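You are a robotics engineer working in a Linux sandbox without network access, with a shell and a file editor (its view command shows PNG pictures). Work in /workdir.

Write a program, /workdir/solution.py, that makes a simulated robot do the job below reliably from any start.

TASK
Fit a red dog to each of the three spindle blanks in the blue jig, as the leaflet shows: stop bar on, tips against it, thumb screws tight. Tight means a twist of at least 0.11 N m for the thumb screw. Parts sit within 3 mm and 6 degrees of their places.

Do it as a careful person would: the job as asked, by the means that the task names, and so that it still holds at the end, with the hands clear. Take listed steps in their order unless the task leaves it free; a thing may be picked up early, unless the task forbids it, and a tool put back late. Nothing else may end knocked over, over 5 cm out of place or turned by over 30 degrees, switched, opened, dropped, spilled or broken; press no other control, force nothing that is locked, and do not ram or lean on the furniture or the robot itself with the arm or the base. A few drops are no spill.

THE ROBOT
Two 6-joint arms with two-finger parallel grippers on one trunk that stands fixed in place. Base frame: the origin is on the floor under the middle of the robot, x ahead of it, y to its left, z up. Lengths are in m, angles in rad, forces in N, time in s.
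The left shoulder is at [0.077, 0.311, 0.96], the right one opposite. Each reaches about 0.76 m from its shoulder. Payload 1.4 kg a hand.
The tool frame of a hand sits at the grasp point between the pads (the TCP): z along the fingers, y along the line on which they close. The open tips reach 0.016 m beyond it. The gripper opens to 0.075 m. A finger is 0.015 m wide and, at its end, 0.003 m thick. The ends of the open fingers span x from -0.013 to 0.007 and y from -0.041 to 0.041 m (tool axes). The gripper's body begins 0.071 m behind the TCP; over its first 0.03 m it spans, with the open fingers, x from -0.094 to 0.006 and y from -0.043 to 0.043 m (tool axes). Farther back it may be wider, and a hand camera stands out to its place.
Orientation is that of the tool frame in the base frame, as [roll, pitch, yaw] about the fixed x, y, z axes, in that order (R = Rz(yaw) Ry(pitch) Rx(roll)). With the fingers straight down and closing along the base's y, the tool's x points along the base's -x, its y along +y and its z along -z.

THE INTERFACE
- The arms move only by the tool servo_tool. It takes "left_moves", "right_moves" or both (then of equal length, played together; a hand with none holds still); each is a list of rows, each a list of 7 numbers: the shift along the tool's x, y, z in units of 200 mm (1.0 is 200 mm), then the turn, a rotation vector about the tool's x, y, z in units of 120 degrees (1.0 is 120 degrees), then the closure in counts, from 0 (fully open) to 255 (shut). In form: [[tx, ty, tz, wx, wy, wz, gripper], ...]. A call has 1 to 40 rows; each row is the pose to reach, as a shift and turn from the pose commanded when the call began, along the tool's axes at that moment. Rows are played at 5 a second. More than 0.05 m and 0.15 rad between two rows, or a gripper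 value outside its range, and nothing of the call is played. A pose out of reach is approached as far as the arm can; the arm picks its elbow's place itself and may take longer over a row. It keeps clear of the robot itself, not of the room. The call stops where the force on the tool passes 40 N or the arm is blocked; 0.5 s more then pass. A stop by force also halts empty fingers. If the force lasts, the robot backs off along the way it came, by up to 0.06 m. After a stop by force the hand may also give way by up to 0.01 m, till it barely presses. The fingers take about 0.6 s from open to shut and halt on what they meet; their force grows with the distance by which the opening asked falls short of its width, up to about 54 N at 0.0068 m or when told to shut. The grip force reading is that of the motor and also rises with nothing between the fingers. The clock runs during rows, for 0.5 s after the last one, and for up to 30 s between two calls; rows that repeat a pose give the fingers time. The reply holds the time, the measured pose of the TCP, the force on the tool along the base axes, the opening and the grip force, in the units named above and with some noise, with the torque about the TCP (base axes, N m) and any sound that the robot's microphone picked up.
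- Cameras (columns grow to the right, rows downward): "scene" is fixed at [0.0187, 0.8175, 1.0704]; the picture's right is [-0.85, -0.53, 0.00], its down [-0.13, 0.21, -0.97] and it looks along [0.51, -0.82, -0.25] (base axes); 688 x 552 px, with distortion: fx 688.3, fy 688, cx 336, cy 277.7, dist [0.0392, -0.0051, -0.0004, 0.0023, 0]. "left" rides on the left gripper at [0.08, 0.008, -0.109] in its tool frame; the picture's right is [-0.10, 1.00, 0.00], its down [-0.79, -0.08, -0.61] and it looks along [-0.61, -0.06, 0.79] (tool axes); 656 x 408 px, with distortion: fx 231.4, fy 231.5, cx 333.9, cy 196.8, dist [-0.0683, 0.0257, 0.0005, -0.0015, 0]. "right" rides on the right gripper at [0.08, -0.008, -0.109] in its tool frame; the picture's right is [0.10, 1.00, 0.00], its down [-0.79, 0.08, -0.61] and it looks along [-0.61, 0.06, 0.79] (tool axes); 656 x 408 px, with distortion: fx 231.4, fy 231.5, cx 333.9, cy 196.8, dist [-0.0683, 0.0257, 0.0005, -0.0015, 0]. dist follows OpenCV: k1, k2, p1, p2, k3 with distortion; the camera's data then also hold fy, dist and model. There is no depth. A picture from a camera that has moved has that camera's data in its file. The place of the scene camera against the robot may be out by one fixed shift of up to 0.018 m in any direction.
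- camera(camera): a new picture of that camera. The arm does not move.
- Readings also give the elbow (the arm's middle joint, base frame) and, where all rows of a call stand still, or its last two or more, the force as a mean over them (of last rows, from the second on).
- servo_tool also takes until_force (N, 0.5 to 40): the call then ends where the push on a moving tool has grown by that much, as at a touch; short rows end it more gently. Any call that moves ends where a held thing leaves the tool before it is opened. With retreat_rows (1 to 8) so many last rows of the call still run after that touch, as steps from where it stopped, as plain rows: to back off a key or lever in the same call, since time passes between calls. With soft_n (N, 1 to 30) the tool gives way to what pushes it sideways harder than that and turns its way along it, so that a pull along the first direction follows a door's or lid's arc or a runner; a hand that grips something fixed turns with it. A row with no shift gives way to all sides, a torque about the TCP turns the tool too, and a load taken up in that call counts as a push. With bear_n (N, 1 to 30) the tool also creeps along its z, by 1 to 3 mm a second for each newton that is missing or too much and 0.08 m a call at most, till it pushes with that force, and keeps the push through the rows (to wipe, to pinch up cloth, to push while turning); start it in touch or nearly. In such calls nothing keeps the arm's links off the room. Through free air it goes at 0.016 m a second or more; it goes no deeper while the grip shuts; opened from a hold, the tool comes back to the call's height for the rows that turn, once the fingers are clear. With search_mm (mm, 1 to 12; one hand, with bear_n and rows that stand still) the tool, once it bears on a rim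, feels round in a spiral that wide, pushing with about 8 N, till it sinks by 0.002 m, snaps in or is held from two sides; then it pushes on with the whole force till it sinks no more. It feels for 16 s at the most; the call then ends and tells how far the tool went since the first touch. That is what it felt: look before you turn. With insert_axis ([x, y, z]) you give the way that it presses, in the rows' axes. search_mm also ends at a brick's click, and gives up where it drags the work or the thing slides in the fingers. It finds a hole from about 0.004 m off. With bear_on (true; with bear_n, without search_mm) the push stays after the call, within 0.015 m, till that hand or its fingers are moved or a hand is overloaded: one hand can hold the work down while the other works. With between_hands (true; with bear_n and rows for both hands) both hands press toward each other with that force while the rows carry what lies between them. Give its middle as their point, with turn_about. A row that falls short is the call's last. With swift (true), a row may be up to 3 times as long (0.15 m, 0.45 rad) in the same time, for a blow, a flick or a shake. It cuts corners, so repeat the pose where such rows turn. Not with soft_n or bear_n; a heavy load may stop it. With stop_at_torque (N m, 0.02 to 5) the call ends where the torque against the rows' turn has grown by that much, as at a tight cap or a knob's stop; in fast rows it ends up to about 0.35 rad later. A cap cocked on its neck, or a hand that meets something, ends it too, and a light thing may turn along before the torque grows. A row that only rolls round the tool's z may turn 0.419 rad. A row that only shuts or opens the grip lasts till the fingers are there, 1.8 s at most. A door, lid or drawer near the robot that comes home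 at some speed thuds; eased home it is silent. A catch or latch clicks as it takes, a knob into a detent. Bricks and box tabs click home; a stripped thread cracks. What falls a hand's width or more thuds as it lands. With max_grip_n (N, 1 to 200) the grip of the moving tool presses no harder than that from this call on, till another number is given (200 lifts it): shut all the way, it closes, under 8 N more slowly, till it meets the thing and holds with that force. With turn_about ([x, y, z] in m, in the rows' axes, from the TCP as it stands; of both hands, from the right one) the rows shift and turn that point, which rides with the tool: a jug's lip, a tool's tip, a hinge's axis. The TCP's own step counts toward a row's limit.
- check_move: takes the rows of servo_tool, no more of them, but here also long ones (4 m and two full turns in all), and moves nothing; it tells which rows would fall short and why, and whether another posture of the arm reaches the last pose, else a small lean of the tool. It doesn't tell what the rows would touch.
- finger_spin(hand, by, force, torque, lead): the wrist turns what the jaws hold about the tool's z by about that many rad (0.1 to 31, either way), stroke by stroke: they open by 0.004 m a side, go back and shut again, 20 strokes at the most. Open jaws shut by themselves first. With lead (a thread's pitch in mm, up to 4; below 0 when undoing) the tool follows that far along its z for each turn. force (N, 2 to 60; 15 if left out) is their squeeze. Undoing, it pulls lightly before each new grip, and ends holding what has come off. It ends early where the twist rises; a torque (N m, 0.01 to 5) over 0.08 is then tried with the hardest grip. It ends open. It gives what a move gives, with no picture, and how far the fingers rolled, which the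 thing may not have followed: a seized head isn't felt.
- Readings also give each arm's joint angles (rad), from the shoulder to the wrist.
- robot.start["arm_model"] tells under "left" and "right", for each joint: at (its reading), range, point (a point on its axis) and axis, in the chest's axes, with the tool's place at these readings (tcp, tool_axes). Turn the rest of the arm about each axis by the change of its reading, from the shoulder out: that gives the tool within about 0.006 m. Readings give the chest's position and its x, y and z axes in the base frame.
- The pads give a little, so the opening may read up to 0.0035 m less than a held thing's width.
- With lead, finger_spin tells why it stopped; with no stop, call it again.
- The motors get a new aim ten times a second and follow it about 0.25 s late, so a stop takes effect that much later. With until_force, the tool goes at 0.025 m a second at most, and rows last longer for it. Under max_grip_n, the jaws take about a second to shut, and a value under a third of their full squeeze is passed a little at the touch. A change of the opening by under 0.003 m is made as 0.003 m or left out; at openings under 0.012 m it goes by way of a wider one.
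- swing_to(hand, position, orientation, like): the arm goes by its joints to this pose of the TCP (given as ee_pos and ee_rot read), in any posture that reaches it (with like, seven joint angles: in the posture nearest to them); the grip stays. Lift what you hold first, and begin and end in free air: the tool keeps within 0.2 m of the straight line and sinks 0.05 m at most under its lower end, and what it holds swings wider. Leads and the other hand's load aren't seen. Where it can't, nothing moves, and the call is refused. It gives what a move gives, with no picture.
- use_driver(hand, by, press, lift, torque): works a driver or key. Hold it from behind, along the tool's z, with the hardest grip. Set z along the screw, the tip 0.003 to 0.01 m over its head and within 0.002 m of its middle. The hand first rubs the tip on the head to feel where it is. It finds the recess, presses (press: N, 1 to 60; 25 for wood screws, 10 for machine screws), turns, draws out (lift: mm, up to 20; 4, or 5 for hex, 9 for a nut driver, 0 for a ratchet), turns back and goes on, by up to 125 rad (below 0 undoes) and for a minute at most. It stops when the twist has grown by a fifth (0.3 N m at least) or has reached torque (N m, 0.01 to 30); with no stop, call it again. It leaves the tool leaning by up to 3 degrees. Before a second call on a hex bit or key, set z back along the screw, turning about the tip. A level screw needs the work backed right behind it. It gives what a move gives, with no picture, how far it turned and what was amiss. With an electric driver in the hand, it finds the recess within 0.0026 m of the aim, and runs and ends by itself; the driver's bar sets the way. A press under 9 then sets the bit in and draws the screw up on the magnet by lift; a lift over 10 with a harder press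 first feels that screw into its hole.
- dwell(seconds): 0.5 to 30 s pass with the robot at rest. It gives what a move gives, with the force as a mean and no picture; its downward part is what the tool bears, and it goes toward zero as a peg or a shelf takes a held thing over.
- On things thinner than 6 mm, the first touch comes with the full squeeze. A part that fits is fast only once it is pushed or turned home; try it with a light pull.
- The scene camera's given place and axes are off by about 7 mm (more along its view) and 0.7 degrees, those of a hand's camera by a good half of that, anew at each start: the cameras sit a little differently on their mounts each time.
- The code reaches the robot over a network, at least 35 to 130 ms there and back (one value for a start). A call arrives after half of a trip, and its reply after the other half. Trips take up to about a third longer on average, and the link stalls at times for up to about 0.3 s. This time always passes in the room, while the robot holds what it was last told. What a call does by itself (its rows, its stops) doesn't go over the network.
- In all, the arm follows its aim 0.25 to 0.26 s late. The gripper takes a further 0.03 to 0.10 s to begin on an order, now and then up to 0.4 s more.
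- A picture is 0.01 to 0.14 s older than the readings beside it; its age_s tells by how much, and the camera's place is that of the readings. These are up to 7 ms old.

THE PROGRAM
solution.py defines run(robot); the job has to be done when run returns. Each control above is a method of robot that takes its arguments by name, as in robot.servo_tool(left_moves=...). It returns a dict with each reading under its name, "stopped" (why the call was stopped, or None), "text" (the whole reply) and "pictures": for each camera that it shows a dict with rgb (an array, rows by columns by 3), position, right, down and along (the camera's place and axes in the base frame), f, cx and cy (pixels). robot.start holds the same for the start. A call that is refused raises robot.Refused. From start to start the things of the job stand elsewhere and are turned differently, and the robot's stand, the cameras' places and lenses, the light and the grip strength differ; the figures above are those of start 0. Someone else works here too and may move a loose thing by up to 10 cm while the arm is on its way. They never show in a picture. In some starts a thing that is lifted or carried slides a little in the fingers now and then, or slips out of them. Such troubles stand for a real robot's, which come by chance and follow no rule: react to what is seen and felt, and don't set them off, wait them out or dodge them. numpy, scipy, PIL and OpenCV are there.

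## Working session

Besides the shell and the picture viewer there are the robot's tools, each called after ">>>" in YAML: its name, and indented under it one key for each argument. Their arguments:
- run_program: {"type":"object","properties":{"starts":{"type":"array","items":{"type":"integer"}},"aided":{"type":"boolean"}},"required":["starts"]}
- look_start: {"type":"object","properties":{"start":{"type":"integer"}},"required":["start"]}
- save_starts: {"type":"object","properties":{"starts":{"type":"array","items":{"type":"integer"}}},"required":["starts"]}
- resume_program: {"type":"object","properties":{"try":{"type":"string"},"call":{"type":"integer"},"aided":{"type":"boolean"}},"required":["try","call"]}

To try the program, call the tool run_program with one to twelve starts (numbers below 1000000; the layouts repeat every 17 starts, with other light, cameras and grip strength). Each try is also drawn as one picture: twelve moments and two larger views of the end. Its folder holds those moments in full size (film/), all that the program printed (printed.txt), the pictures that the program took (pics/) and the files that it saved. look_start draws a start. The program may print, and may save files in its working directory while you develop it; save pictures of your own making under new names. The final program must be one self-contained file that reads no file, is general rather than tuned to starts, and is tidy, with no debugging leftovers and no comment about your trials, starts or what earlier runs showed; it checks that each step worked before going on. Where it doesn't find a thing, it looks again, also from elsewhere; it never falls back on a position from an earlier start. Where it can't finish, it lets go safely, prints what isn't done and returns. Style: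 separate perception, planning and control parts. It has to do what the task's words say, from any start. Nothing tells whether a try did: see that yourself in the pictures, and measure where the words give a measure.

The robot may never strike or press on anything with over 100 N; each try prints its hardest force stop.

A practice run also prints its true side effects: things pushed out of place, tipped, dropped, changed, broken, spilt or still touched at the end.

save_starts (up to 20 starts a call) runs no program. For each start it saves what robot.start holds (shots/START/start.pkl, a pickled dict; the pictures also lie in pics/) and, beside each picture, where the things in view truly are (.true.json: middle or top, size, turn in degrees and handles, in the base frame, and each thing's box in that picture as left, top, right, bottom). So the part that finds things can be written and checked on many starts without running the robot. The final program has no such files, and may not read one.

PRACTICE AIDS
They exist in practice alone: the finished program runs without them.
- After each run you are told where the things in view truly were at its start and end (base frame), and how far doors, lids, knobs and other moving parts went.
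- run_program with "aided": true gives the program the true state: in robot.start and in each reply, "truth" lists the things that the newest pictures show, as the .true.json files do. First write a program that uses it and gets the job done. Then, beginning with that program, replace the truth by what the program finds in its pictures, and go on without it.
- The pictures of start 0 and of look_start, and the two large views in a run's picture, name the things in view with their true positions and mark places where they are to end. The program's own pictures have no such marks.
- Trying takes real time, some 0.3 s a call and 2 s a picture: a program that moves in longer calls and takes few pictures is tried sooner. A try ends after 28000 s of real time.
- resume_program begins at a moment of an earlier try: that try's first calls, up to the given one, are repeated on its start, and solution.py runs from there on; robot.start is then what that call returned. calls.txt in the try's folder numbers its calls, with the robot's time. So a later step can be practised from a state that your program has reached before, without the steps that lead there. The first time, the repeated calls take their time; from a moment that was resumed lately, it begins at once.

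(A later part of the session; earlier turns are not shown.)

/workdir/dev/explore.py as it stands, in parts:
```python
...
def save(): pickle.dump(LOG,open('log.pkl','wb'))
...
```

```bash
cd /workdir; sed -n 2165,2725p solution.py
```

```text
# For each joint: its play, how far it trails its aim while it turns, and its stiffness (N m/rad).
BACKLASH = np.array([2.0, 1.2, 0.6, 0.4, 1.0, 0.5]) / 1000
JOINT_LAG = np.array([2.0, 12.5, 7.0, 6.5, 5.5, 3.7]) / 1000 + BACKLASH
JOINT_STIFFNESS = np.array([80, 80, 80, 10, 10, 10])
ROW_LIMIT, ROW_STRIDE, ROW_SWING = 40, 0.046, 0.138
WEIGHTS = {'bar': 1.3, 'dog': 0.6, 'blank': 0.65, 'screw': 0.35}  # in N


class Link:
    """The robot and its newest readings."""

    def __init__(self, robot):
        self.robot, self.reply = robot, robot.start

    def order(self, control, **arguments):
        try:
            self.reply = getattr(self.robot, control)(**arguments)
        except self.robot.Refused as refusal:
            raise Setback('the robot refused: %s' % refusal) from None


class Arm:
    """Moves one arm along true joint angles, making up for its offsets and its friction.

    aim holds the joint angles last commanded, and senses the ways in which the joints last turned.
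    trim is the local correction that a picture gave; load is the held part, in the tool frame.
    """

    def __init__(self, link, side):
        self.link, self.side = link, side
        picture = link.reply['pictures'][side]
        given_mount = inv(read_pose(link.reply, side)) @ picture_pose(picture)
        self.calibration = Calibration(side, given_mount)
        self.ideal, self.balance = self.calibration.ideal, white_balance(picture)
        self.senses = np.zeros(6)
        self.aim, self.opening, self.adrift = self.readings, WIDE_OPEN, True
        self.trim = np.eye(4)
        self.load = None

    def reading(self, name):
        return np.asarray(self.link.reply[self.side + '_' + name], float)

    @property
    def chain(self):
        return self.calibration.chain.moved(self.trim)

    @property
    def readings(self):
        """The motors' angles less the backlash, in the senses in which they last turned."""
        return self.ideal.joints(read_pose(self.link.reply, self.side)) - BACKLASH * self.senses

    @property
    def joints(self):
        """The true joint angles, as far as the calibration tells."""
        readings = self.readings
        return readings + self.calibration.errors(readings)

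    @property
    def pose(self):
        return self.chain.tool(self.joints)

    @property
    def gap(self):
        return float(self.reading('finger_gap'))

    @property
    def is_empty(self):
        return self.gap < 1.5 * MM

    def held(self):
        """The load, where it is now."""
        return self.load.at(self.pose @ self.load.pose)

    def things(self):
        return arm_things(self.chain, self.joints, self.gap)

    def readings_at(self, joints):
        """What the motors would read at some true joint angles."""
        return joints - self.calibration.errors(joints - self.chain.offsets)

    def trim_by(self, shot):
        """Takes a registered picture's word for where the hand is."""
        joints = shot.readings + self.calibration.errors(shot.readings)
        reckoned = self.calibration.chain.tool(joints) @ self.calibration.finger_mount
        self.trim = shot.pose @ inv(reckoned)

    def resume_control(self):
        """Aims the arm at where it is, so that its aim is known again."""
        pose = read_pose(self.link.reply, self.side)
        self.aim, self.adrift = self.ideal.joints(pose), True
        with contextlib.suppress(Setback):
            self.link.order('swing_to', hand=self.side, position=pose[:3, 3].tolist(),
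                            orientation=self.reading('ee_rot').tolist())
            self.adrift = bool(self.link.reply['stopped'])

    def rows_to(self, aims):
        """The rows of servo_tool that lead from the present aim through some others."""
        moves = twist_between(np.eye(4), inv(self.ideal.tool(self.aim)) @ self.ideal.tool(aims))
        closure = round(255 * (1 - float(self.opening) / WIDE_OPEN))
        return [[*(move[3:] / 0.2).tolist(), *(move[:3] / (120 * DEG)).tolist(), closure]
                for move in moves]

    def play(self, aims, **options):
        """Sends joint aims, one to a row; gives the reason if they were not all played."""
        steps = np.concatenate([resample(self.ideal, pair, ROW_STRIDE, ROW_SWING)[1:]
                                for pair in zip([self.aim, *aims], aims)])
        for first in range(0, len(steps), ROW_LIMIT):
            batch = steps[first:first + ROW_LIMIT]
            self.link.order('servo_tool', **{self.side + '_moves': self.rows_to(batch)}, **options)
            self.aim, reply = batch[-1], self.link.reply
            if reply['stopped'] or 'out of reach' in reply['text']:
                self.resume_control()
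                return reply['stopped'] or 'out of reach'
        return None

    def force_lead(self, joints, force=0.0, lever=np.zeros(3)):
        """How far the aim must lead the soft joints to bear the load and push at a lever's end."""
        force = np.ones(3) * force
        wrench = np.concatenate([np.cross(lever, force), force], -1)
        wrench[..., 5] += WEIGHTS[self.load.kind] if self.load else 0.0
        return (self.chain.jacobian(joints) @ wrench[..., None])[..., 0] / JOINT_STIFFNESS

    def leading(self, path, force):
        """Aims that lead the joints along a path, which begins where they are, against friction."""
        wanted = self.readings_at(path)
        pushes = self.force_lead(path, force)
        lead = np.clip(self.aim - wanted[0] - pushes[0], -JOINT_LAG, JOINT_LAG)
        anchor, aims = wanted[0], []
        for joints, push in zip(wanted[1:], pushes[1:]):
            moving = np.abs(joints - anchor) > 0.0005
            self.senses = np.where(moving, np.sign(joints - anchor), self.senses)
            lead = np.where(moving, self.senses * JOINT_LAG, lead)
            anchor = np.where(moving, joints, anchor)
            aims.append(anchor + lead + push)
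        return aims

    def obey(self, aims):
        """Plays joint aims, and makes sure that the arm was not stopped and still has its load."""
        reason = self.play(aims)
        if reason:
            raise Setback('the %s arm was stopped (%s)' % (self.side, reason))
        if self.load and self.is_empty:
            raise Setback('the %s has slipped out of the hand' % self.load.kind)

    def follow(self, *legs, stride=0.035, force=0.0):
        """Goes through lists of joint waypoints, and comes to rest after each."""
        if self.adrift:
            self.resume_control()
        path, swing = [self.joints], min(12 * stride, 0.12)
        for waypoints in legs:
            path += [*resample(self.chain, [path[-1], *waypoints], stride, swing)[1:]]
            path += path[-1:]
        self.obey(self.leading(np.array(path), force))

    def joints_for(self, poses):
        joints = self.chain.joints(poses)
        if self.chain.room(np.atleast_2d(joints)).min() < -0.1:
            raise Setback('out of the %s arm\'s reach' % self.side)
        return joints

    def glide(self, *poses, stride=0.006, force=0.0):
        """Goes from tool pose to tool pose in straight lines, pushing with a force."""
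        legs = [self.joints_for(straight(*ends)[1:]) for ends in zip((self.pose, *poses), poses)]
        self.follow(*legs, stride=stride, force=force)

    def settle(self, pose):
        """Goes to a tool pose in free air, and again while friction leaves the hand off it."""
        for _ in range(6):
            self.glide(pose)
            self.relax()
            if norm((self.pose - pose)[:3, 3]) < 1.5 * MM:
                return

    def leave(self):
        """Draws the open jaws off what is between them."""
        self.glide(shift(HOVER * way_out(self.pose)) @ self.pose)

    def relax(self):
        """Stops pushing."""
        self.play([self.readings + self.force_lead(self.joints)] * 2)

    def push(self, forces, point):
        """Pushes from where the hand is with each of some forces in turn, at a point."""
        bearing = self.force_lead(self.joints)
        leads = self.force_lead(self.joints, np.array(forces), point - self.pose[:3, 3]) - bearing
        aims = self.readings + bearing + leads + JOINT_LAG * np.tanh(leads / JOINT_LAG)
        self.senses = np.where(np.abs(leads[-1]) > JOINT_LAG, np.sign(leads[-1]), self.senses)
        self.obey(aims)

    def picture(self, bystanders):
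        """A shot of the hand's camera, placed by the readings."""
        picture = self.link.robot.camera(camera=self.side)['pictures'][self.side]
        readings = self.ideal.joints(picture_pose(picture) @ inv(self.calibration.given_mount))
        readings -= BACKLASH * self.senses
        shot = Shot(picture, self.balance, self.side, readings, self.gap, bystanders)
        self.calibration.place(shot)
        shot.pose = self.trim @ shot.pose
        return shot

    def set_opening(self, opening, force=None):
        """Opens or shuts the jaws; a force limits their squeeze from now on."""
        self.opening = min(opening, WIDE_OPEN)
        rows = 3 + int(abs(opening - self.gap) / 0.025)
        self.play([self.aim] * rows, **({'max_grip_n': force} if force else {}))


# ======================================================================================
# Control: both arms among the things
# ======================================================================================

def patch(middle, half=0.08, height=0.05):
    """Points spread over a square above the table."""
    return grid(*[np.linspace(-half, half, 5)] * 2, [TABLE_TOP + height]) + np.r_[middle[:2], 0]


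class Cell:
    """Moves the arms clear of everything, and keeps the scene up to date with their cameras."""

    def __init__(self, robot):
        self.link = Link(robot)
        self.arms = [Arm(self.link, side) for side in SIDES]
        self.scene = Scene()
        self.unseen = [Thing('unknown', np.eye(4))]

    @property
    def chains(self):
        return [arm.calibration.chain for arm in self.arms]

    def other(self, arm):
        return self.arms[arm is self.arms[0]]

    def mover(self, arm, extra=()):
        """An arm for the planner, which is to shun the other arm and some extra things."""
        other = self.other(arm)
        shunned = other.things() + list(extra) + ([other.held()] if other.load else [])
        obstacles = self.scene.things + self.unseen + [FURNITURE]
        return Mover(arm.chain, arm.gap, obstacles, shunned, arm.load)

    def travel(self, arm, joints):
        """Takes an arm to a posture along a clear route."""
        route = self.mover(arm).route(arm.joints, joints)
        arm.follow(route[1:])

    def park(self, arm):
        arm.trim = np.eye(4)
        if np.abs(arm.joints - rest_joints(arm.chain)).max() > 0.15:
            self.travel(arm, rest_joints(arm.chain))

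    def make_room(self, arm):
        """Parks the other arm; this one goes back first if it bars the way."""
        try:
            self.park(self.other(arm))
        except Setback:
            self.park(arm)
            self.park(self.other(arm))

    def shoot(self, arm):
        return arm.picture(self.other(arm).things())

    def point_camera(self, arm, probes, reach, eyes=(), keep_off=()):
        """Turns a camera on some points, from a side unlike those of some other eyes."""
        arm.trim = np.eye(4)
        for joints in viewpoints(self.mover(arm, keep_off), arm.calibration.mount, arm.joints,
                                 probes, reach, eyes):
            try:
                route = self.mover(arm).route(arm.joints, joints)
            except Setback:
                continue
            arm.follow(route[1:])
            arm.play([arm.aim])
            return
        raise Setback('no viewpoint for the %s camera' % arm.side)

    def look(self, arm, probes, reach, earlier=()):
        """A picture of some points, from a side unlike those of some earlier shots."""
        self.point_camera(arm, probes, reach, [shot.eye for shot in earlier])
        return self.shoot(arm)

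    def wanted(self):
        """How many parts of each kind have to be somewhere on the table."""
        held = [arm.load.kind for arm in self.arms if arm.load]
        return {name: kind.count - held.count(name) for name, kind in PARTS.items()}

    def take_in(self, arm, shot):
        """Looks for the fittings not yet found, and calibrates the cameras on those in view."""
        own = arm.calibration
        own.place(shot)
        for names in (('jig',), BOARDS):
            if names == ('jig',) or len(own.sightings) > 2:
                self.scene.find_fittings(names, shot)
            for fitting in self.scene.all(*names):
                spread = 0.012 if len(own.sightings) > 3 else 0.06
                sighting = self.scene.sight(shot, fitting, spread)
                if sighting:
                    own.sightings.append(sighting)
                    calibrate([each.calibration for each in self.arms])
                    own.place(shot)

    def survey_with(self, arm):
        """Calibrates one arm and its camera while it looks over its side of the table.

        It looks at its fingers at three openings, for the jig until that is found, at the jig
        from three sides, and then over the rest of its side, again until a board is found there.
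        """
        side, shots = np.array([1, arm.chain.sign]), []

        def look_at(middle, half, reach, earlier=()):
            shots.append(self.look(arm, patch(middle, half), reach, earlier))
            return shots[-1]

        for opening, spot in ((0.02, (0.5, 0.1)), (0.045, (0.55, 0.0)), (WIDE_OPEN, (0.5, 0.25))):
            arm.set_opening(opening)
            look_at(spot * side, 0.08, (0.3, 0.4), shots)
        arm.calibration.fit_mount(shots)
        for shot in list(shots):
            self.take_in(arm, shot)
        for spot in ((0.5, -0.15), (0.45, 0.0), (0.62, 0.15), (0.4, 0.3)):
            if not self.scene.one('jig'):
                self.take_in(arm, look_at(spot * side, 0.08, (0.25, 0.4), shots))
        if not self.scene.one('jig'):
            raise Setback('the jig was not found')
        for _ in range(3):
            self.take_in(arm, look_at(self.scene.one('jig').middle, 0.06, (0.2, 0.3), shots[3:]))
        for spot in ((0.62, 0.25), (0.42, 0.38), (0.36, 0.12)):
            self.take_in(arm, look_at(spot * side, 0.08, (0.22, 0.35)))
        for spot in ((0.5, 0.2), (0.5, 0.35), (0.55, 0.1), (0.4, 0.25)):
            if not self.scene.one(BOARDS[arm.side == 'right']):
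                self.take_in(arm, look_at(spot * side, 0.08, (0.22, 0.35), shots[6:]))
        self.park(arm)
        return shots

    def survey(self):
        """Calibrates both arms and finds the things; the topmost parts come last in the scene."""
        shots = [shot for arm in self.arms for shot in self.survey_with(arm)]
        for shot in shots:
            self.arms[SIDES.index(shot.side)].calibration.place(shot)
        self.scene.find_leaflet(shots)
        self.scene.update(shots, self.wanted())
        self.scene.things.sort(key=lambda thing: thing.middle[2])
        if self.scene.one('leaflet'):
            self.unseen = []


# ======================================================================================
# Control: taking parts up, carrying them and setting them down
# ======================================================================================

# How well a part's pose is known after a close look, in the hand, and just after it was gripped.
INSPECTED = stiffness(1.5 * DEG, 1.2 * MM)
HELD = stiffness(2 * DEG, 2 * MM)
IN_JAWS = stiffness(np.array([3, 12, 3]) * DEG, np.array([2.5, 0.6, 2.5]) * MM)

LIFT = {'bar': 0.035, 'dog': 0.05, 'blank': 0.03, 'screw': 0.035}
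HARDEST_GRIP = 200
LOOKING_GAP = 0.06
SEARCH_SPOTS = grid((0.3, 0.46, 0.62), np.arange(-0.45, 0.46, 0.18))


def probes_on(part):
    """A few dozen points of a part that a camera should see."""
    points = part.shape.points
    return carry(part.pose, points[::len(points) // 40])


class Handler(Cell):
    """Moves parts about the cell.

    So as not to look in vain twice, it counts its searches of each spot since it last gripped
    a part, and keeps the pictures of an inspection that failed.
    """

    def __init__(self, robot):
        super().__init__(robot)
        self.last_seen = SEARCH_SPOTS.mean(0)
        self.searches, self.unclear = np.zeros(len(SEARCH_SPOTS)), []
        self.random = np.random.default_rng(0)

    def look_twice(self, probes, reach, earlier=()):
        """Two pictures of some points by the nearer arm, unlike each other and earlier ones."""
        arm = min(self.arms, key=lambda arm: norm(arm.chain.base[:3, 3] - probes.mean(0)))
        self.make_room(arm)
        arm.set_opening(LOOKING_GAP)
        first = self.look(arm, probes, reach, earlier)
        return [first, self.look(arm, probes, reach, [first, *earlier])]

    def search(self, kind):
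        """Looks over the table, outward from where a part was last seen, until none is missing."""
        spot = self.last_seen
        for _ in range(len(SEARCH_SPOTS) + 1):
            if len(self.scene.all(kind)) >= PARTS[kind].count:
                return
            with contextlib.suppress(Setback):
                shots = self.look_twice(patch(spot, 0.07, 0.02), (0.18, 0.3))
                self.scene.update(shots, self.wanted())
            if len(self.scene.all(kind)) < PARTS[kind].count:
                k = np.argmin(norm(SEARCH_SPOTS - self.last_seen, axis=1) + self.searches)
                spot = SEARCH_SPOTS[k] + self.random.uniform(-0.03, 0.03, 2)
                self.searches[k] += 1

    def inspect(self, part):
        """Looks closely at a loose part; gives it as it lies now."""
        self.last_seen, kind = part.middle[:2], part.kind
        shots = self.look_twice(probes_on(part), (0.13, 0.25), self.unclear)
        self.scene.register(shots)
        self.scene.things.remove(part)
        fit = self.scene.recognise(kind, part.pose[:3, 3], shots, [part.pose])
        part = self.scene.adopt(kind, fit)
        self.scene.update(shots, self.wanted())
        self.unclear = [] if part in self.scene.things else shots
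        if self.unclear:
            raise Setback('the %s is not where it was' % kind)
        return part

    def approach(self, arm, part, tool, opening, up):
        """Comes down to a tool pose at a part, steering by the camera; gives the pose aimed at.

        A part so tall that the hovering jaws would be around it is met from farther back.
        """
        self.make_room(arm)
        approach, hover = inv(part.pose) @ tool, shift(HOVER * up) @ tool
        if skin_of([part])[:, 2].max() > hover[2, 3] - 0.012:
            hover = hover @ shift(-0.05 * Z)
        arm.set_opening(opening)
        arm.trim = np.eye(4)
        self.travel(arm, arm.joints_for(hover))
        for height, move in ((0.4 * HOVER, arm.glide), (0, arm.settle)):
            shot = self.shoot(arm)
            self.scene.locate(shot)
            lost = self.scene.shows(shot, part) and not self.scene.track([shot], part, INSPECTED)
            if lost or norm((part.pose @ approach - tool)[:3, 3]) > 0.01:
                raise Setback('the %s is not where it was' % part.kind)
            arm.trim_by(shot)
            move(shift(height * up) @ part.pose @ approach)
        if norm((part.pose @ approach - arm.pose)[:3, 3]) > 0.012:
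            raise Setback('the hand does not get to the %s' % part.kind)
        return part.pose @ approach

    def rake(self, arm, part, start, end):
        """Drags a part with the fingertips from where it cannot be gripped well."""
        stroke = shift((end - start)[:3, 3])
        start = self.approach(arm, part, start, 0, Z)
        arm.glide(stroke @ start, stride=0.004, force=-2 * Z)
        arm.relax()
        part.pose = stroke @ part.pose
        arm.glide(shift(HOVER * Z) @ arm.pose)

    def take(self, arm, part, transfer):
        """Grips a part and lifts it."""
        tool = self.approach(arm, part, transfer.tool, transfer.opening, way_out(transfer.tool))
        arm.set_opening(0, HARDEST_GRIP)
        if arm.is_empty or not -5.5 * MM < arm.gap - transfer.width < 2.5 * MM:
            arm.set_opening(max(transfer.opening, arm.gap + SIDE_ROOM))
            raise Setback('the jaws did not meet the %s as planned' % part.kind)
        self.scene.things.remove(part)
        self.searches[:] = 0
        miss = np.clip((inv(arm.pose) @ tool)[:3, 3], -4 * MM, 4 * MM)
        arm.load = part.at(shift(miss * [1, 0, 1]) @ inv(transfer.grip))
        self.lift(arm)

    def lift(self, arm):
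        """Lifts the load clear and sees how it is held; a blank is first drawn out of its dog."""
        part = arm.held()
        for dog in self.scene.all('dog') if part.kind == 'blank' else ():
            *aside, along = carry(inv(part.pose), dog.pose[:3, 3])
            draw = along + (BLANK_LENGTH / 2 + 12) * MM
            if norm(aside) < 5 * MM and 0 < draw < 0.04:
                arm.glide(shift(draw * part.pose[:3, 2]) @ arm.pose, stride=0.003)
        arm.glide(shift(LIFT[part.kind] * Z) @ arm.pose)
        self.check_hold(arm)

    def check_hold(self, arm):
        """Sees how the load lies in the jaws."""
        shot = self.shoot(arm)
        shot.pose, shot.bystanders = arm.calibration.finger_mount, []
        near = np.arange(-6, 7, 1.5) * MM
        poses = turn(Y, np.arange(-24, 25, 6) * DEG) @ arm.load.pose
        guesses = try_poses([shot], arm.load.kind, poses, grid(near, [0], near), [], 1)
        fits = [align([shot], [arm.load.at(pose)], [IN_JAWS], shot_weights=[FIXED])
                for pose in [arm.load.pose] + best_few(guesses, 3, 0.003, 8 * DEG)]
        fit = likeliest(fits, arm.load.pose)
        arm.load.pose = fit.poses[1]

    def way_in(self, arm, place):
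        """The poses along which the arm can bring its load to a place, if it can."""
        hold = Grips(inv(arm.load.pose)[None], np.array([arm.gap]), np.zeros(1))
        return Deliveries(arm.chain, place, hold, self.scene.things + [FURNITURE], True).best(0)

    def bring(self, arm, way):
        """Carries the load to the start of its way in."""
        self.make_room(arm)
        arm.trim = np.eye(4)
        self.travel(arm, arm.joints_for(way[0] @ inv(arm.load.pose)))

    def watch(self, arm, way):
        """Has the other camera watch the load on its way in, if it can."""
        helper, tools = self.other(arm), way @ inv(arm.load.pose)
        keep_off = [thing for tool in (tools[1], shift(HOVER * Z) @ tools[0])
                    for thing in arm_things(arm.chain, arm.chain.joints(tool), arm.gap)]
        probes, own_eye = probes_on(arm.load.at(way[1])), (tools[1] @ arm.calibration.mount)[:3, 3]
        if arm.load.kind == 'screw':
            probes = probes[probes[:, 2] < way[1, 2, 3] - HEAD_HEIGHT * MM]
        helper.set_opening(LOOKING_GAP)
        for reach in ((0.12, 0.36), (0.3, 0.48)):
            with contextlib.suppress(Setback):
                self.point_camera(helper, probes, reach, [own_eye], keep_off)
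                return

    def both_shots(self, arm):
        """Pictures of both cameras, the arm's own first, placed by the jig."""
        shots = [self.shoot(arm), self.shoot(self.other(arm))]
        for shot in shots:
            self.scene.locate(shot, [arm.held()] if arm.load else [])
        return shots

    def observe(self, arm, pressing=False):
        """Measures the load against the jig, and steers by that unless pressing bends the hand."""
        shots, trim = self.both_shots(arm), arm.trim
        arm.trim_by(shots[0])
        shots[1].bystanders, part = arm.things(), arm.held()
        slipped = arm.pose @ turn(Y, np.arange(-20, 21, 4) * DEG) @ arm.load.pose
        if not self.scene.track(shots, part, HELD, slipped):
            raise Setback('the %s is not in the hand as expected' % part.kind)
        if pressing:
            arm.trim = trim
        else:
            arm.load.pose = inv(arm.pose) @ part.pose
        return part.pose

    def move_load(self, arm, *poses, stride=0.004, force=0.0):
        """Moves the load, rather than the tool, from pose to pose."""
        arm.glide(*(pose @ inv(arm.load.pose) for pose in poses), stride=stride, force=force)

    def let_go(self, arm):
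        """Opens the jaws a little and draws them off the part; gives the part."""
        part = arm.held()
        self.scene.things.append(part)
        self.last_seen, arm.load = part.middle[:2], None
        arm.set_opening(arm.gap + SIDE_ROOM + MM)
        arm.leave()
        return part

    def set_aside(self, arm, places=()):
        """Lays the load on the table: at the first of some places that it can reach, or anyhow."""
        anyhow = upright_releases(arm.chain, arm.load, self.scene.things)
        for place in itertools.chain(places, anyhow):
            way = self.way_in(arm, place)
            if way is not None:
                self.bring(arm, way)
                tool = way[-1] @ inv(arm.load.pose)
                sunk = TABLE_TOP - skin_of(hand_things(tool, arm.gap))[:, 2].min()
                arm.glide(shift(max(sunk, 0) * Z) @ tool, stride=0.004, force=-Z)
                arm.relax()
                self.let_go(arm).pose = way[-1]
                return
        raise Setback('the %s cannot be laid down' % arm.load.kind)

    def withdraw(self, arm):
        """Gets a hand out from among the things, and takes stock of what it holds."""
        arm.resume_control()
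        if arm.load and arm.is_empty:
```

```bash
cd /workdir; cp solution.py backup/solution_tidy052.py; md5sum solution.py
```

```text
7b9f2b39b07ecf79aa32f54cde063dfe  solution.py
```

>>> run_program:
  starts: [82,83,84,85,86,87,88,89,90,91]

```text
start 82: the program ran to its end; ended at 2201 s after 1154 calls; force stops 0; side effects: none; picture: runs/052_start82/film.png
truly, at the start (base frame, m): stop bar middle [0.619, 0.215, 0.761], turned 6.0 degrees; carrier dog middle [0.543, 0.268, 0.784], turned -84.0 degrees; spindle blank middle [0.505, -0.274, 0.77], turned 155.0 degrees; carrier dog middle [0.549, 0.208, 0.784], turned -84.0 degrees; spindle blank middle [0.554, -0.282, 0.77], turned 81.0 degrees; carrier dog middle [0.555, 0.149, 0.784], turned -84.0 degrees; spindle blank middle [0.603, -0.29, 0.77], turned 7.0 degrees; thumb screw middle [0.44, 0.227, 0.754], turned 116.0 degrees; thumb screw middle [0.382, 0.179, 0.751], turned -150.0 degrees; thumb screw middle [0.43, 0.02, 0.757], turned -166.0 degrees; dog board middle [0.549, 0.208, 0.763], turned -84.0 degrees; blank board middle [0.554, -0.282, 0.755], turned -99.0 degrees
truly, at the end (base frame, m): stop bar middle [0.54, 0.014, 0.795], turned 90.0 degrees; carrier dog middle [0.485, -0.012, 0.785], turned -93.0 degrees; spindle blank middle [0.595, -0.064, 0.798], turned 0.0 degrees; carrier dog middle [0.595, -0.012, 0.785], turned -93.0 degrees; spindle blank middle [0.54, -0.064, 0.798], turned 0.0 degrees; carrier dog middle [0.54, -0.012, 0.785], turned -93.0 degrees; spindle blank middle [0.485, -0.064, 0.798], turned -180.0 degrees; thumb screw middle [0.595, -0.012, 0.82], turned 59.0 degrees; thumb screw middle [0.485, -0.012, 0.82], turned -97.0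 degrees; thumb screw middle [0.54, -0.012, 0.82], turned 104.0 degrees; blank board middle [0.554, -0.282, 0.755], turned -99.0 degrees; dog board middle [0.549, 0.208, 0.763], turned -84.0 degrees
middle dog: the dog is not where it was
far thumb screw: the screw does not find its hole
All three dogs are fitted and tight.

start 83: the program ran to its end; ended at 1982 s after 1049 calls; force stops 0; side effects: none; picture: runs/052_start83/film.png
truly, at the start (base frame, m): stop bar middle [0.612, 0.279, 0.76], turned -73.0 degrees; carrier dog middle [0.498, 0.274, 0.784], turned -76.0 degrees; spindle blank middle [0.528, -0.293, 0.77], turned 143.0 degrees; carrier dog middle [0.512, 0.216, 0.784], turned -76.0 degrees; spindle blank middle [0.575, -0.31, 0.77], turned 70.0 degrees; carrier dog middle [0.527, 0.158, 0.784], turned -76.0 degrees; spindle blank middle [0.621, -0.327, 0.77], turned -4.0 degrees; thumb screw middle [0.381, 0.277, 0.754], turned -173.0 degrees; thumb screw middle [0.373, 0.144, 0.751], turned 21.0 degrees; thumb screw middle [0.527, 0.09, 0.751], turned -125.0 degrees; dog board middle [0.512, 0.216, 0.763], turned -76.0 degrees
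truly, at the end (base frame, m): stop bar middle [0.54, 0.014, 0.795], turned -90.0 degrees; carrier dog middle [0.54, -0.012, 0.785], turned -93.0 degrees; spindle blank middle [0.595, -0.064, 0.798], turned 180.0 degrees; carrier dog middle [0.595, -0.012, 0.785], turned -93.0 degrees; spindle blank middle [0.54, -0.064, 0.798], turned 180.0 degrees; carrier dog middle [0.485, -0.012, 0.785], turned -91.0 degrees; spindle blank middle [0.485, -0.064, 0.798], turned 180.0 degrees; thumb screw middle [0.595, -0.012, 0.82], turned 118.0 degrees; thumb screw middle [0.54, -0.012, 0.82], turned -162.0 degrees; thumb screw middle [0.485, -0.012, 0.82], turned 90.0 degrees; blank board middle [0.574, -0.31, 0.755], turned -110.0 degrees; dog board middle [0.512, 0.215, 0.763], turned -76.0 degrees
All three dogs are fitted and tight.

start 84: the program ran to its end; ended at 2483 s after 1210 calls; force stops 0; side effects: none; picture: runs/052_start84/film.png
truly, at the start (base frame, m): stop bar middle [0.542, 0.265, 0.748], turned 35.0 degrees; carrier dog middle [0.375, 0.274, 0.784], turned -58.0 degrees; spindle blank middle [0.444, -0.21, 0.77], turned 164.0 degrees; carrier dog middle [0.407, 0.223, 0.784], turned -58.0 degrees; spindle blank middle [0.494, -0.21, 0.77], turned 90.0 degrees; carrier dog middle [0.439, 0.172, 0.784], turned -58.0 degrees; spindle blank middle [0.544, -0.209, 0.77], turned 16.0 degrees; thumb screw middle [0.264, 0.221, 0.751], turned 150.0 degrees; thumb screw middle [0.38, 0.197, 0.761], turned 17.0 degrees; thumb screw middle [0.348, 0.049, 0.751], turned 67.0 degrees; dog board middle [0.407, 0.223, 0.763], turned -58.0 degrees; blank board middle [0.494, -0.21, 0.755], turned -90.0 degrees
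truly, at the end (base frame, m): stop bar middle [0.54, 0.065, 0.795], turned -90.0 degrees; carrier dog middle [0.485, 0.038, 0.785], turned -93.0 degrees; spindle blank middle [0.54, -0.013, 0.798], turned 0.0 degrees; carrier dog middle [0.595, 0.038, 0.785], turned -92.0 degrees; spindle blank middle [0.595, -0.013, 0.798], turned 0.0 degrees; carrier dog middle [0.54, 0.038, 0.785], turned -92.0 degrees; spindle blank middle [0.485, -0.013, 0.798], turned 0.0 degrees; thumb screw middle [0.485, 0.038, 0.82], turned 31.0 degrees; thumb screw middle [0.595, 0.038, 0.82], turned 101.0 degrees; thumb screw middle [0.54, 0.038, 0.82], turned 50.0 degrees; dog board middle [0.407, 0.223, 0.763], turned -58.0 degrees; blank board middle [0.494, -0.21, 0.755], turned -90.0 degrees
near dog: the left arm was stopped (stopped in row 7 (left hand): the held thing left the tool; the commanded pose is now the measured one)
near dog: the jaws did not meet the dog as planned
near thumb screw: the screw is not where it was
near thumb screw: the screw is not where it was
near thumb screw: the left arm was stopped (stopped in row 5 (left hand): the held thing left the tool; the commanded pose is now the measured one)
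All three dogs are fitted and tight.

start 85: the program ran to its end; ended at 2297 s after 1089 calls; force stops 0; side effects: none; picture: runs/052_start85/film.png
truly, at the start (base frame, m): stop bar middle [0.605, 0.275, 0.761], turned -4.0 degrees; carrier dog middle [0.54, 0.34, 0.784], turned -94.0 degrees; spindle blank middle [0.517, -0.192, 0.77], turned 147.0 degrees; carrier dog middle [0.535, 0.28, 0.784], turned -94.0 degrees; spindle blank middle [0.565, -0.206, 0.77], turned 73.0 degrees; carrier dog middle [0.531, 0.22, 0.784], turned -94.0 degrees; spindle blank middle [0.613, -0.221, 0.77], turned 0.0 degrees; thumb screw middle [0.422, 0.458, 0.751], turned 104.0 degrees; thumb screw middle [0.38, 0.369, 0.751], turned -44.0 degrees; thumb screw middle [0.383, 0.174, 0.751], turned -163.0 degrees; blank board middle [0.565, -0.206, 0.755], turned -107.0 degrees; dog board middle [0.535, 0.28, 0.763], turned -94.0 degrees
truly, at the end (base frame, m): stop bar middle [0.54, 0.114, 0.795], turned 90.0 degrees; carrier dog middle [0.54, 0.088, 0.785], turned -93.0 degrees; spindle blank middle [0.54, 0.036, 0.798], turned 180.0 degrees; carrier dog middle [0.485, 0.088, 0.785], turned -93.0 degrees; spindle blank middle [0.595, 0.036, 0.798], turned 0.0 degrees; carrier dog middle [0.595, 0.088, 0.785], turned -93.0 degrees; spindle blank middle [0.485, 0.036, 0.798], turned 0.0 degrees; thumb screw middle [0.485, 0.088, 0.82], turned 64.0 degrees; thumb screw middle [0.54, 0.088, 0.82], turned 68.0 degrees; thumb screw middle [0.595, 0.088, 0.82], turned 101.0 degrees; dog board middle [0.535, 0.28, 0.763], turned -94.0 degrees
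All three dogs are fitted and tight.

start 86: the program ran to its end; ended at 2383 s after 1265 calls; force stops 0; side effects: none; picture: runs/052_start86/film.png
truly, at the start (base frame, m): stop bar middle [0.644, 0.175, 0.761], turned -17.0 degrees; carrier dog middle [0.595, 0.253, 0.784], turned -107.0 degrees; spindle blank middle [0.485, -0.311, 0.77], turned 165.0 degrees; carrier dog middle [0.577, 0.195, 0.784], turned -107.0 degrees; spindle blank middle [0.534, -0.31, 0.77], turned 92.0 degrees; carrier dog middle [0.56, 0.138, 0.784], turned -107.0 degrees; spindle blank middle [0.584, -0.308, 0.77], turned 18.0 degrees; thumb screw middle [0.389, 0.202, 0.751], turned -142.0 degrees; thumb screw middle [0.422, 0.155, 0.751], turned -96.0 degrees; thumb screw middle [0.474, 0.193, 0.758], turned 72.0 degrees; blank board middle [0.534, -0.31, 0.755], turned -88.0 degrees; dog board middle [0.577, 0.195, 0.763], turned -107.0 degrees
truly, at the end (base frame, m): stop bar middle [0.54, 0.015, 0.795], turned -90.0 degrees; carrier dog middle [0.595, -0.012, 0.785], turned -93.0 degrees; spindle blank middle [0.595, -0.064, 0.798], turned 0.0 degrees; carrier dog middle [0.485, -0.012, 0.785], turned -92.0 degrees; spindle blank middle [0.54, -0.064, 0.798], turned -180.0 degrees; carrier dog middle [0.54, -0.012, 0.785], turned -93.0 degrees; spindle blank middle [0.485, -0.063, 0.798], turned -180.0 degrees; thumb screw middle [0.485, -0.012, 0.82], turned 61.0 degrees; thumb screw middle [0.54, -0.012, 0.82], turned -174.0 degrees; thumb screw middle [0.595, -0.012, 0.82], turned 101.0 degrees; blank board middle [0.534, -0.31, 0.755], turned -88.0 degrees
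middle thumb screw: the screw does not find its hole
middle thumb screw: the screw does not find its hole
All three dogs are fitted and tight.

start 87: the program ran to its end; ended at 2513 s after 1199 calls; force stops 0; side effects: none; picture: runs/052_start87/film.png
truly, at the start (base frame, m): stop bar middle [0.682, 0.193, 0.759], turned -97.0 degrees; carrier dog middle [0.552, 0.214, 0.784], turned -83.0 degrees; spindle blank middle [0.427, -0.308, 0.77], turned 152.0 degrees; carrier dog middle [0.559, 0.155, 0.784], turned -83.0 degrees; spindle blank middle [0.476, -0.318, 0.77], turned 78.0 degrees; carrier dog middle [0.567, 0.095, 0.784], turned -83.0 degrees; spindle blank middle [0.525, -0.328, 0.77], turned 5.0 degrees; thumb screw middle [0.4, 0.182, 0.751], turned -142.0 degrees; thumb screw middle [0.525, 0.113, 0.758], turned 98.0 degrees; thumb screw middle [0.484, 0.006, 0.757], turned 77.0 degrees; blank board middle [0.476, -0.318, 0.755], turned -102.0 degrees; dog board middle [0.559, 0.155, 0.763], turned -83.0 degrees
truly, at the end (base frame, m): stop bar middle [0.54, -0.036, 0.795], turned -90.0 degrees; carrier dog middle [0.595, -0.062, 0.785], turned -93.0 degrees; spindle blank middle [0.54, -0.114, 0.798], turned 0.0 degrees; carrier dog middle [0.485, -0.062, 0.785], turned -93.0 degrees; spindle blank middle [0.595, -0.114, 0.798], turned 0.0 degrees; carrier dog middle [0.54, -0.062, 0.785], turned -92.0 degrees; spindle blank middle [0.485, -0.114, 0.798], turned 180.0 degrees; thumb screw middle [0.485, -0.062, 0.82], turned -169.0 degrees; thumb screw middle [0.595, -0.062, 0.82], turned -130.0 degrees; thumb screw middle [0.54, -0.062, 0.82], turned -124.0 degrees; blank board middle [0.476, -0.318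, 0.755], turned -102.0 degrees
near blank: the right arm was stopped (stopped in row 3 (right hand): the held thing left the tool; the commanded pose is now the measured one)
near thumb screw: the screw is not where it was
near thumb screw: the right arm was stopped (stopped in row 3 (right hand): the held thing left the tool; the commanded pose is now the measured one)
near thumb screw: the screw is not where it was
All three dogs are fitted and tight.

start 88: the program ran to its end; ended at 2213 s after 1114 calls; force stops 0; side effects: none; picture: runs/052_start88/film.png
truly, at the start (base frame, m): stop bar middle [0.566, 0.269, 0.761], turned 13.0 degrees; carrier dog middle [0.462, 0.309, 0.784], turned -87.0 degrees; spindle blank middle [0.507, -0.229, 0.77], turned 150.0 degrees; carrier dog middle [0.465, 0.249, 0.784], turned -87.0 degrees; spindle blank middle [0.555, -0.241, 0.77], turned 76.0 degrees; carrier dog middle [0.469, 0.189, 0.784], turned -87.0 degrees; spindle blank middle [0.604, -0.253, 0.77], turned 2.0 degrees; thumb screw middle [0.356, 0.444, 0.751], turned 87.0 degrees; thumb screw middle [0.42, 0.276, 0.758], turned 97.0 degrees; thumb screw middle [0.353, 0.123, 0.751], turned -100.0 degrees; dog board middle [0.465, 0.249, 0.763], turned -87.0 degrees; blank board middle [0.555, -0.241, 0.755], turned -104.0 degrees
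truly, at the end (base frame, m): stop bar middle [0.54, 0.065, 0.795], turned 90.0 degrees; carrier dog middle [0.485, 0.038, 0.785], turned -93.0 degrees; spindle blank middle [0.595, -0.013, 0.798], turned 0.0 degrees; carrier dog middle [0.54, 0.038, 0.785], turned -93.0 degrees; spindle blank middle [0.54, -0.013, 0.798], turned 0.0 degrees; carrier dog middle [0.595, 0.038, 0.785], turned -93.0 degrees; spindle blank middle [0.485, -0.013, 0.798], turned -180.0 degrees; thumb screw middle [0.485, 0.038, 0.82], turned 1.0 degrees; thumb screw middle [0.595, 0.038, 0.82], turned 99.0 degrees; thumb screw middle [0.54, 0.038, 0.82], turned -119.0 degrees; dog board middle [0.465, 0.249, 0.763], turned -87.0 degrees; blank board middle [0.555, -0.241, 0.755], turned -104.0 degrees
All three dogs are fitted and tight.

start 89: the program ran to its end; ended at 2194 s after 1099 calls; force stops 0; side effects: none; picture: runs/052_start89/film.png
truly, at the start (base frame, m): stop bar middle [0.65, 0.127, 0.761], turned 54.0 degrees; carrier dog middle [0.555, 0.176, 0.784], turned -89.0 degrees; spindle blank middle [0.451, -0.354, 0.77], turned 165.0 degrees; carrier dog middle [0.557, 0.116, 0.784], turned -89.0 degrees; spindle blank middle [0.501, -0.352, 0.77], turned 91.0 degrees; carrier dog middle [0.558, 0.057, 0.784], turned -89.0 degrees; spindle blank middle [0.551, -0.351, 0.77], turned 18.0 degrees; thumb screw middle [0.449, 0.158, 0.753], turned -127.0 degrees; thumb screw middle [0.386, 0.112, 0.751], turned -94.0 degrees; thumb screw middle [0.435, 0.046, 0.751], turned -143.0 degrees; blank board middle [0.501, -0.352, 0.755], turned -89.0 degrees; dog board middle [0.557, 0.116, 0.763], turned -89.0 degrees
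truly, at the end (base frame, m): stop bar middle [0.54, -0.036, 0.795], turned 90.0 degrees; carrier dog middle [0.54, -0.062, 0.785], turned -93.0 degrees; spindle blank middle [0.595, -0.114, 0.798], turned -180.0 degrees; carrier dog middle [0.595, -0.062, 0.785], turned -91.0 degrees; spindle blank middle [0.485, -0.114, 0.798], turned 0.0 degrees; carrier dog middle [0.485, -0.062, 0.785], turned -93.0 degrees; spindle blank middle [0.54, -0.114, 0.798], turned 0.0 degrees; thumb screw middle [0.595, -0.062, 0.82], turned 153.0 degrees; thumb screw middle [0.485, -0.062, 0.82], turned 124.0 degrees; thumb screw middle [0.54, -0.062, 0.82], turned -106.0 degrees; blank board middle [0.501, -0.352, 0.755], turned -89.0 degrees
far blank: the right arm was stopped (stopped in row 5 (right hand): the held thing left the tool; the commanded pose is now the measured one)
All three dogs are fitted and tight.

start 90: the program ran to its end; ended at 1973 s after 939 calls; force stops 0; side effects: none; picture: runs/052_start90/film.png
truly, at the start (base frame, m): stop bar middle [0.603, 0.409, 0.761], turned 136.0 degrees; carrier dog middle [0.504, 0.425, 0.784], turned -84.0 degrees; spindle blank middle [0.491, -0.169, 0.77], turned 168.0 degrees; carrier dog middle [0.51, 0.366, 0.784], turned -84.0 degrees; spindle blank middle [0.541, -0.165, 0.77], turned 94.0 degrees; carrier dog middle [0.516, 0.306, 0.784], turned -84.0 degrees; spindle blank middle [0.591, -0.161, 0.77], turned 21.0 degrees; thumb screw middle [0.324, 0.468, 0.751], turned 157.0 degrees; thumb screw middle [0.403, 0.38, 0.753], turned -124.0 degrees; thumb screw middle [0.485, 0.204, 0.751], turned -44.0 degrees; dog board middle [0.51, 0.366, 0.763], turned -84.0 degrees
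truly, at the end (base frame, m): stop bar middle [0.54, 0.164, 0.795], turned 90.0 degrees; carrier dog middle [0.595, 0.138, 0.785], turned -92.0 degrees; spindle blank middle [0.595, 0.086, 0.798], turned 0.0 degrees; carrier dog middle [0.54, 0.138, 0.785], turned -93.0 degrees; spindle blank middle [0.54, 0.086, 0.798], turned 0.0 degrees; carrier dog middle [0.485, 0.138, 0.785], turned -93.0 degrees; spindle blank middle [0.485, 0.086, 0.798], turned 0.0 degrees; thumb screw middle [0.54, 0.138, 0.82], turned 178.0 degrees; thumb screw middle [0.595, 0.138, 0.82], turned 102.0 degrees; thumb screw middle [0.485, 0.138, 0.82], turned 123.0 degrees; dog board middle [0.51, 0.366, 0.763], turned -84.0 degrees
All three dogs are fitted and tight.

start 91: the program ran to its end; ended at 1936 s after 976 calls; force stops 0; side effects: none; picture: runs/052_start91/film.png
truly, at the start (base frame, m): stop bar middle [0.65, 0.254, 0.761], turned 9.0 degrees; carrier dog middle [0.572, 0.302, 0.784], turned -81.0 degrees; spindle blank middle [0.468, -0.206, 0.77], turned 154.0 degrees; carrier dog middle [0.581, 0.243, 0.784], turned -81.0 degrees; spindle blank middle [0.518, -0.215, 0.77], turned 80.0 degrees; carrier dog middle [0.59, 0.184, 0.784], turned -81.0 degrees; spindle blank middle [0.567, -0.223, 0.77], turned 7.0 degrees; thumb screw middle [0.407, 0.319, 0.751], turned -103.0 degrees; thumb screw middle [0.482, 0.248, 0.758], turned -80.0 degrees; thumb screw middle [0.374, 0.18, 0.751], turned 48.0 degrees; dog board middle [0.581, 0.243, 0.763], turned -81.0 degrees; blank board middle [0.518, -0.215, 0.755], turned -100.0 degrees
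truly, at the end (base frame, m): stop bar middle [0.54, 0.065, 0.795], turned 90.0 degrees; carrier dog middle [0.595, 0.038, 0.785], turned -93.0 degrees; spindle blank middle [0.595, -0.013, 0.798], turned 0.0 degrees; carrier dog middle [0.485, 0.038, 0.785], turned -93.0 degrees; spindle blank middle [0.54, -0.013, 0.798], turned 0.0 degrees; carrier dog middle [0.54, 0.038, 0.785], turned -93.0 degrees; spindle blank middle [0.485, -0.013, 0.798], turned -180.0 degrees; thumb screw middle [0.54, 0.038, 0.82], turned 120.0 degrees; thumb screw middle [0.595, 0.038, 0.82], turned 147.0 degrees; thumb screw middle [0.485, 0.038, 0.82], turned 100.0 degrees; blank board middle [0.518, -0.215, 0.755], turned -100.0 degrees; dog board middle [0.581, 0.243, 0.763], turned -81.0 degrees
All three dogs are fitted and tight.
```

```bash
cd /workdir; md5sum solution.py backup/solution_tidy052.py; ls runs | tail -12; ls runs/052_start84 runs/052_start84/film; for d in runs/052_start*; do echo "$d: $(cat $d/printed.txt | tr '\n' '|' | cut -c1-400)"; done
```

```text
7b9f2b39b07ecf79aa32f54cde063dfe  solution.py
7b9f2b39b07ecf79aa32f54cde063dfe  backup/solution_tidy052.py
050_start81
051_start63
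052_start82
052_start83
052_start84
052_start85
052_start86
052_start87
052_start88
052_start89
052_start90
052_start91
runs/052_start84:
calls.txt
film
film.png
pics
printed.txt
solution.py

runs/052_start84/film:
00_0s.png
01_60s.png
02_117s.png
03_236s.png
04_370s.png
05_574s.png
06_889s.png
07_1096s.png
08_1351s.png
09_1660s.png
10_2049s.png
11_2483s.png
runs/052_start82: middle dog: the dog is not where it was|far thumb screw: the screw does not find its hole|All three dogs are fitted and tight.|
runs/052_start83: All three dogs are fitted and tight.|
runs/052_start84: near dog: the left arm was stopped (stopped in row 7 (left hand): the held thing left the tool; the commanded pose is now the measured one)|near dog: the jaws did not meet the dog as planned|near thumb screw: the screw is not where it was|near thumb screw: the screw is not where it was|near thumb screw: the left arm was stopped (stopped in row 5 (left hand): the held thing left the tool; the comma
runs/052_start85: All three dogs are fitted and tight.|
runs/052_start86: middle thumb screw: the screw does not find its hole|middle thumb screw: the screw does not find its hole|All three dogs are fitted and tight.|
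runs/052_start87: near blank: the right arm was stopped (stopped in row 3 (right hand): the held thing left the tool; the commanded pose is now the measured one)|near thumb screw: the screw is not where it was|near thumb screw: the right arm was stopped (stopped in row 3 (right hand): the held thing left the tool; the commanded pose is now the measured one)|near thumb screw: the screw is not where it was|All three 
runs/052_start88: All three dogs are fitted and tight.|
runs/052_start89: far blank: the right arm was stopped (stopped in row 5 (right hand): the held thing left the tool; the commanded pose is now the measured one)|All three dogs are fitted and tight.|
runs/052_start90: All three dogs are fitted and tight.|
runs/052_start91: All three dogs are fitted and tight.|
```

View /workdir/runs/052_start84/film.png

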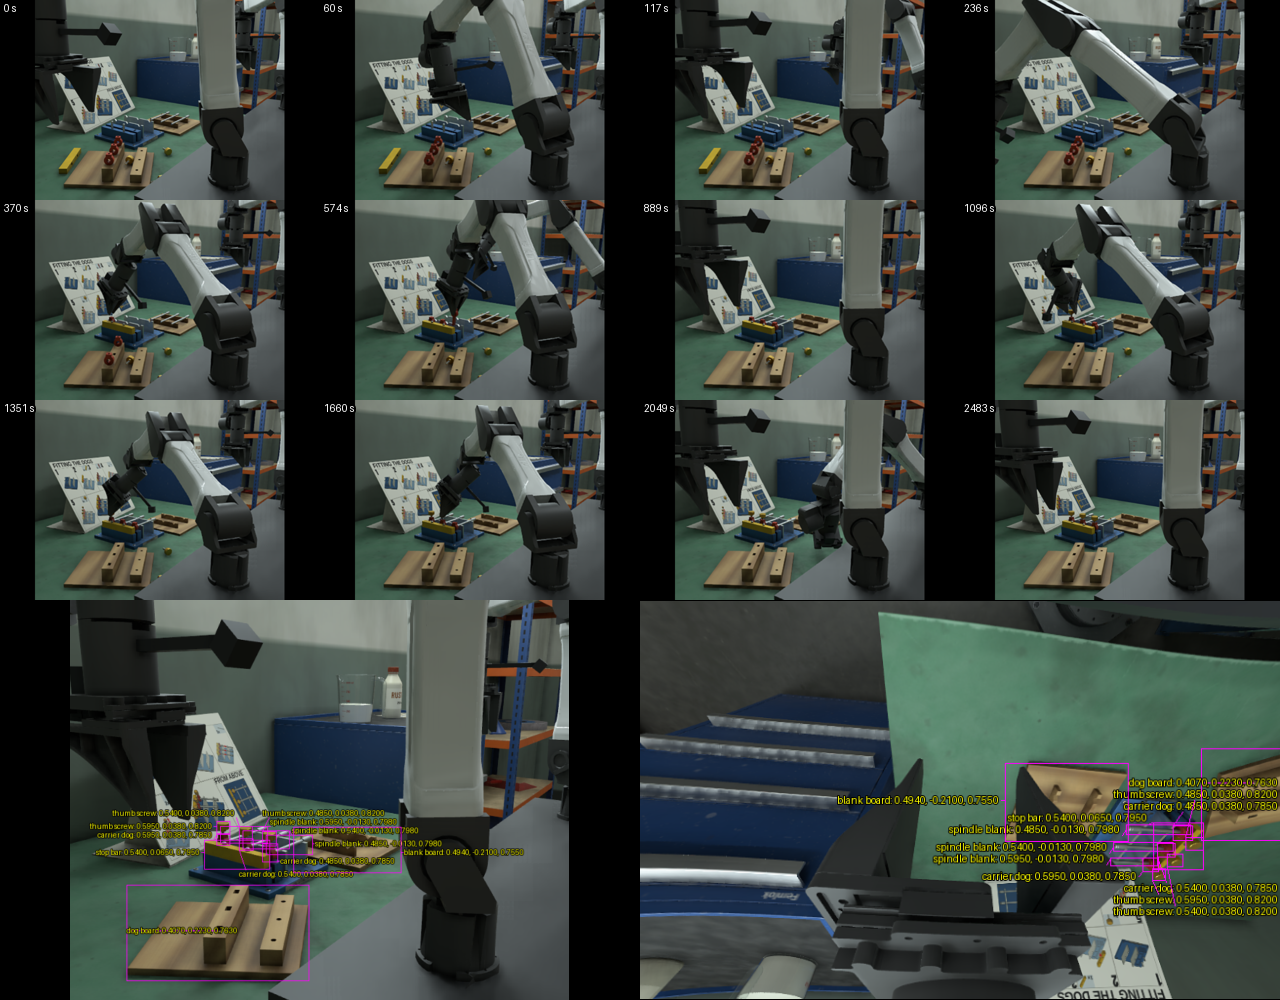

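```bash
cd /workdir; head -c 700 runs/052_start84/calls.txt; echo; for d in runs/052_start*; do echo "$d thud/crack: $(grep -ci 'thud\|crack' $d/calls.txt) left-tool: $(grep -c 'left the tool' $d/printed.txt) same-program: $(cmp -s $d/solution.py solution.py && echo yes || echo NO)"; done
python3 - <<'E'
from PIL import Image, ImageDraw
import glob
ds=sorted(glob.glob('/workdir/runs/052_start*'))
W=Image.new('RGB',(5*400,2*320))
for i,d in enumerate(ds):
    im=Image.open(sorted(glob.glob(d+'/film/*.png'))[-1]).convert('RGB').resize((400,320),Image.LANCZOS)
    ImageDraw.Draw(im).text((4,4),d[-7:],fill=(255,255,0))
    W.paste(im,((i%5)*400,(i//5)*320))
W.save('/tmp/ends052.png')
E
```

```text
1 2.0 s servo_tool
2 3.0 s swing_to
3 6.0 s servo_tool
4 6.9 s servo_tool
5 7.0 s camera
6 8.7 s servo_tool
7 12.0 s servo_tool
8 12.8 s servo_tool
9 13.0 s camera
10 14.6 s servo_tool
11 18.7 s servo_tool
12 19.5 s servo_tool
13 19.6 s camera
14 31.1 s servo_tool
15 31.9 s servo_tool
16 32.0 s camera
17 41.5 s servo_tool
18 42.3 s servo_tool
19 42.4 s camera
20 46.8 s servo_tool
21 47.6 s servo_tool
22 47.7 s camera
23 51.5 s servo_tool
24 52.3 s servo_tool
25 52.4 s camera
26 55.5 s servo_tool
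27 56.4 s servo_tool
28 56.5 s camera
29 60.5 s servo_tool
30 61.3 s servo_tool
31 61.4 s camera
32 65.3 s servo_tool
33 67.6 s servo_tool
34 69.2 s swing_to
35 72.6 s servo_tool
36 73.5 s servo_tool
runs/052_start82 thud/crack: 0 left-tool: 0 same-program: yes
runs/052_start83 thud/crack: 0 left-tool: 0 same-program: yes
runs/052_start84 thud/crack: 0 left-tool: 2 same-program: yes
runs/052_start85 thud/crack: 0 left-tool: 0 same-program: yes
runs/052_start86 thud/crack: 0 left-tool: 0 same-program: yes
runs/052_start87 thud/crack: 0 left-tool: 2 same-program: yes
runs/052_start88 thud/crack: 0 left-tool: 0 same-program: yes
runs/052_start89 thud/crack: 0 left-tool: 1 same-program: yes
runs/052_start90 thud/crack: 0 left-tool: 0 same-program: yes
runs/052_start91 thud/crack: 0 left-tool: 0 same-program: yes
```

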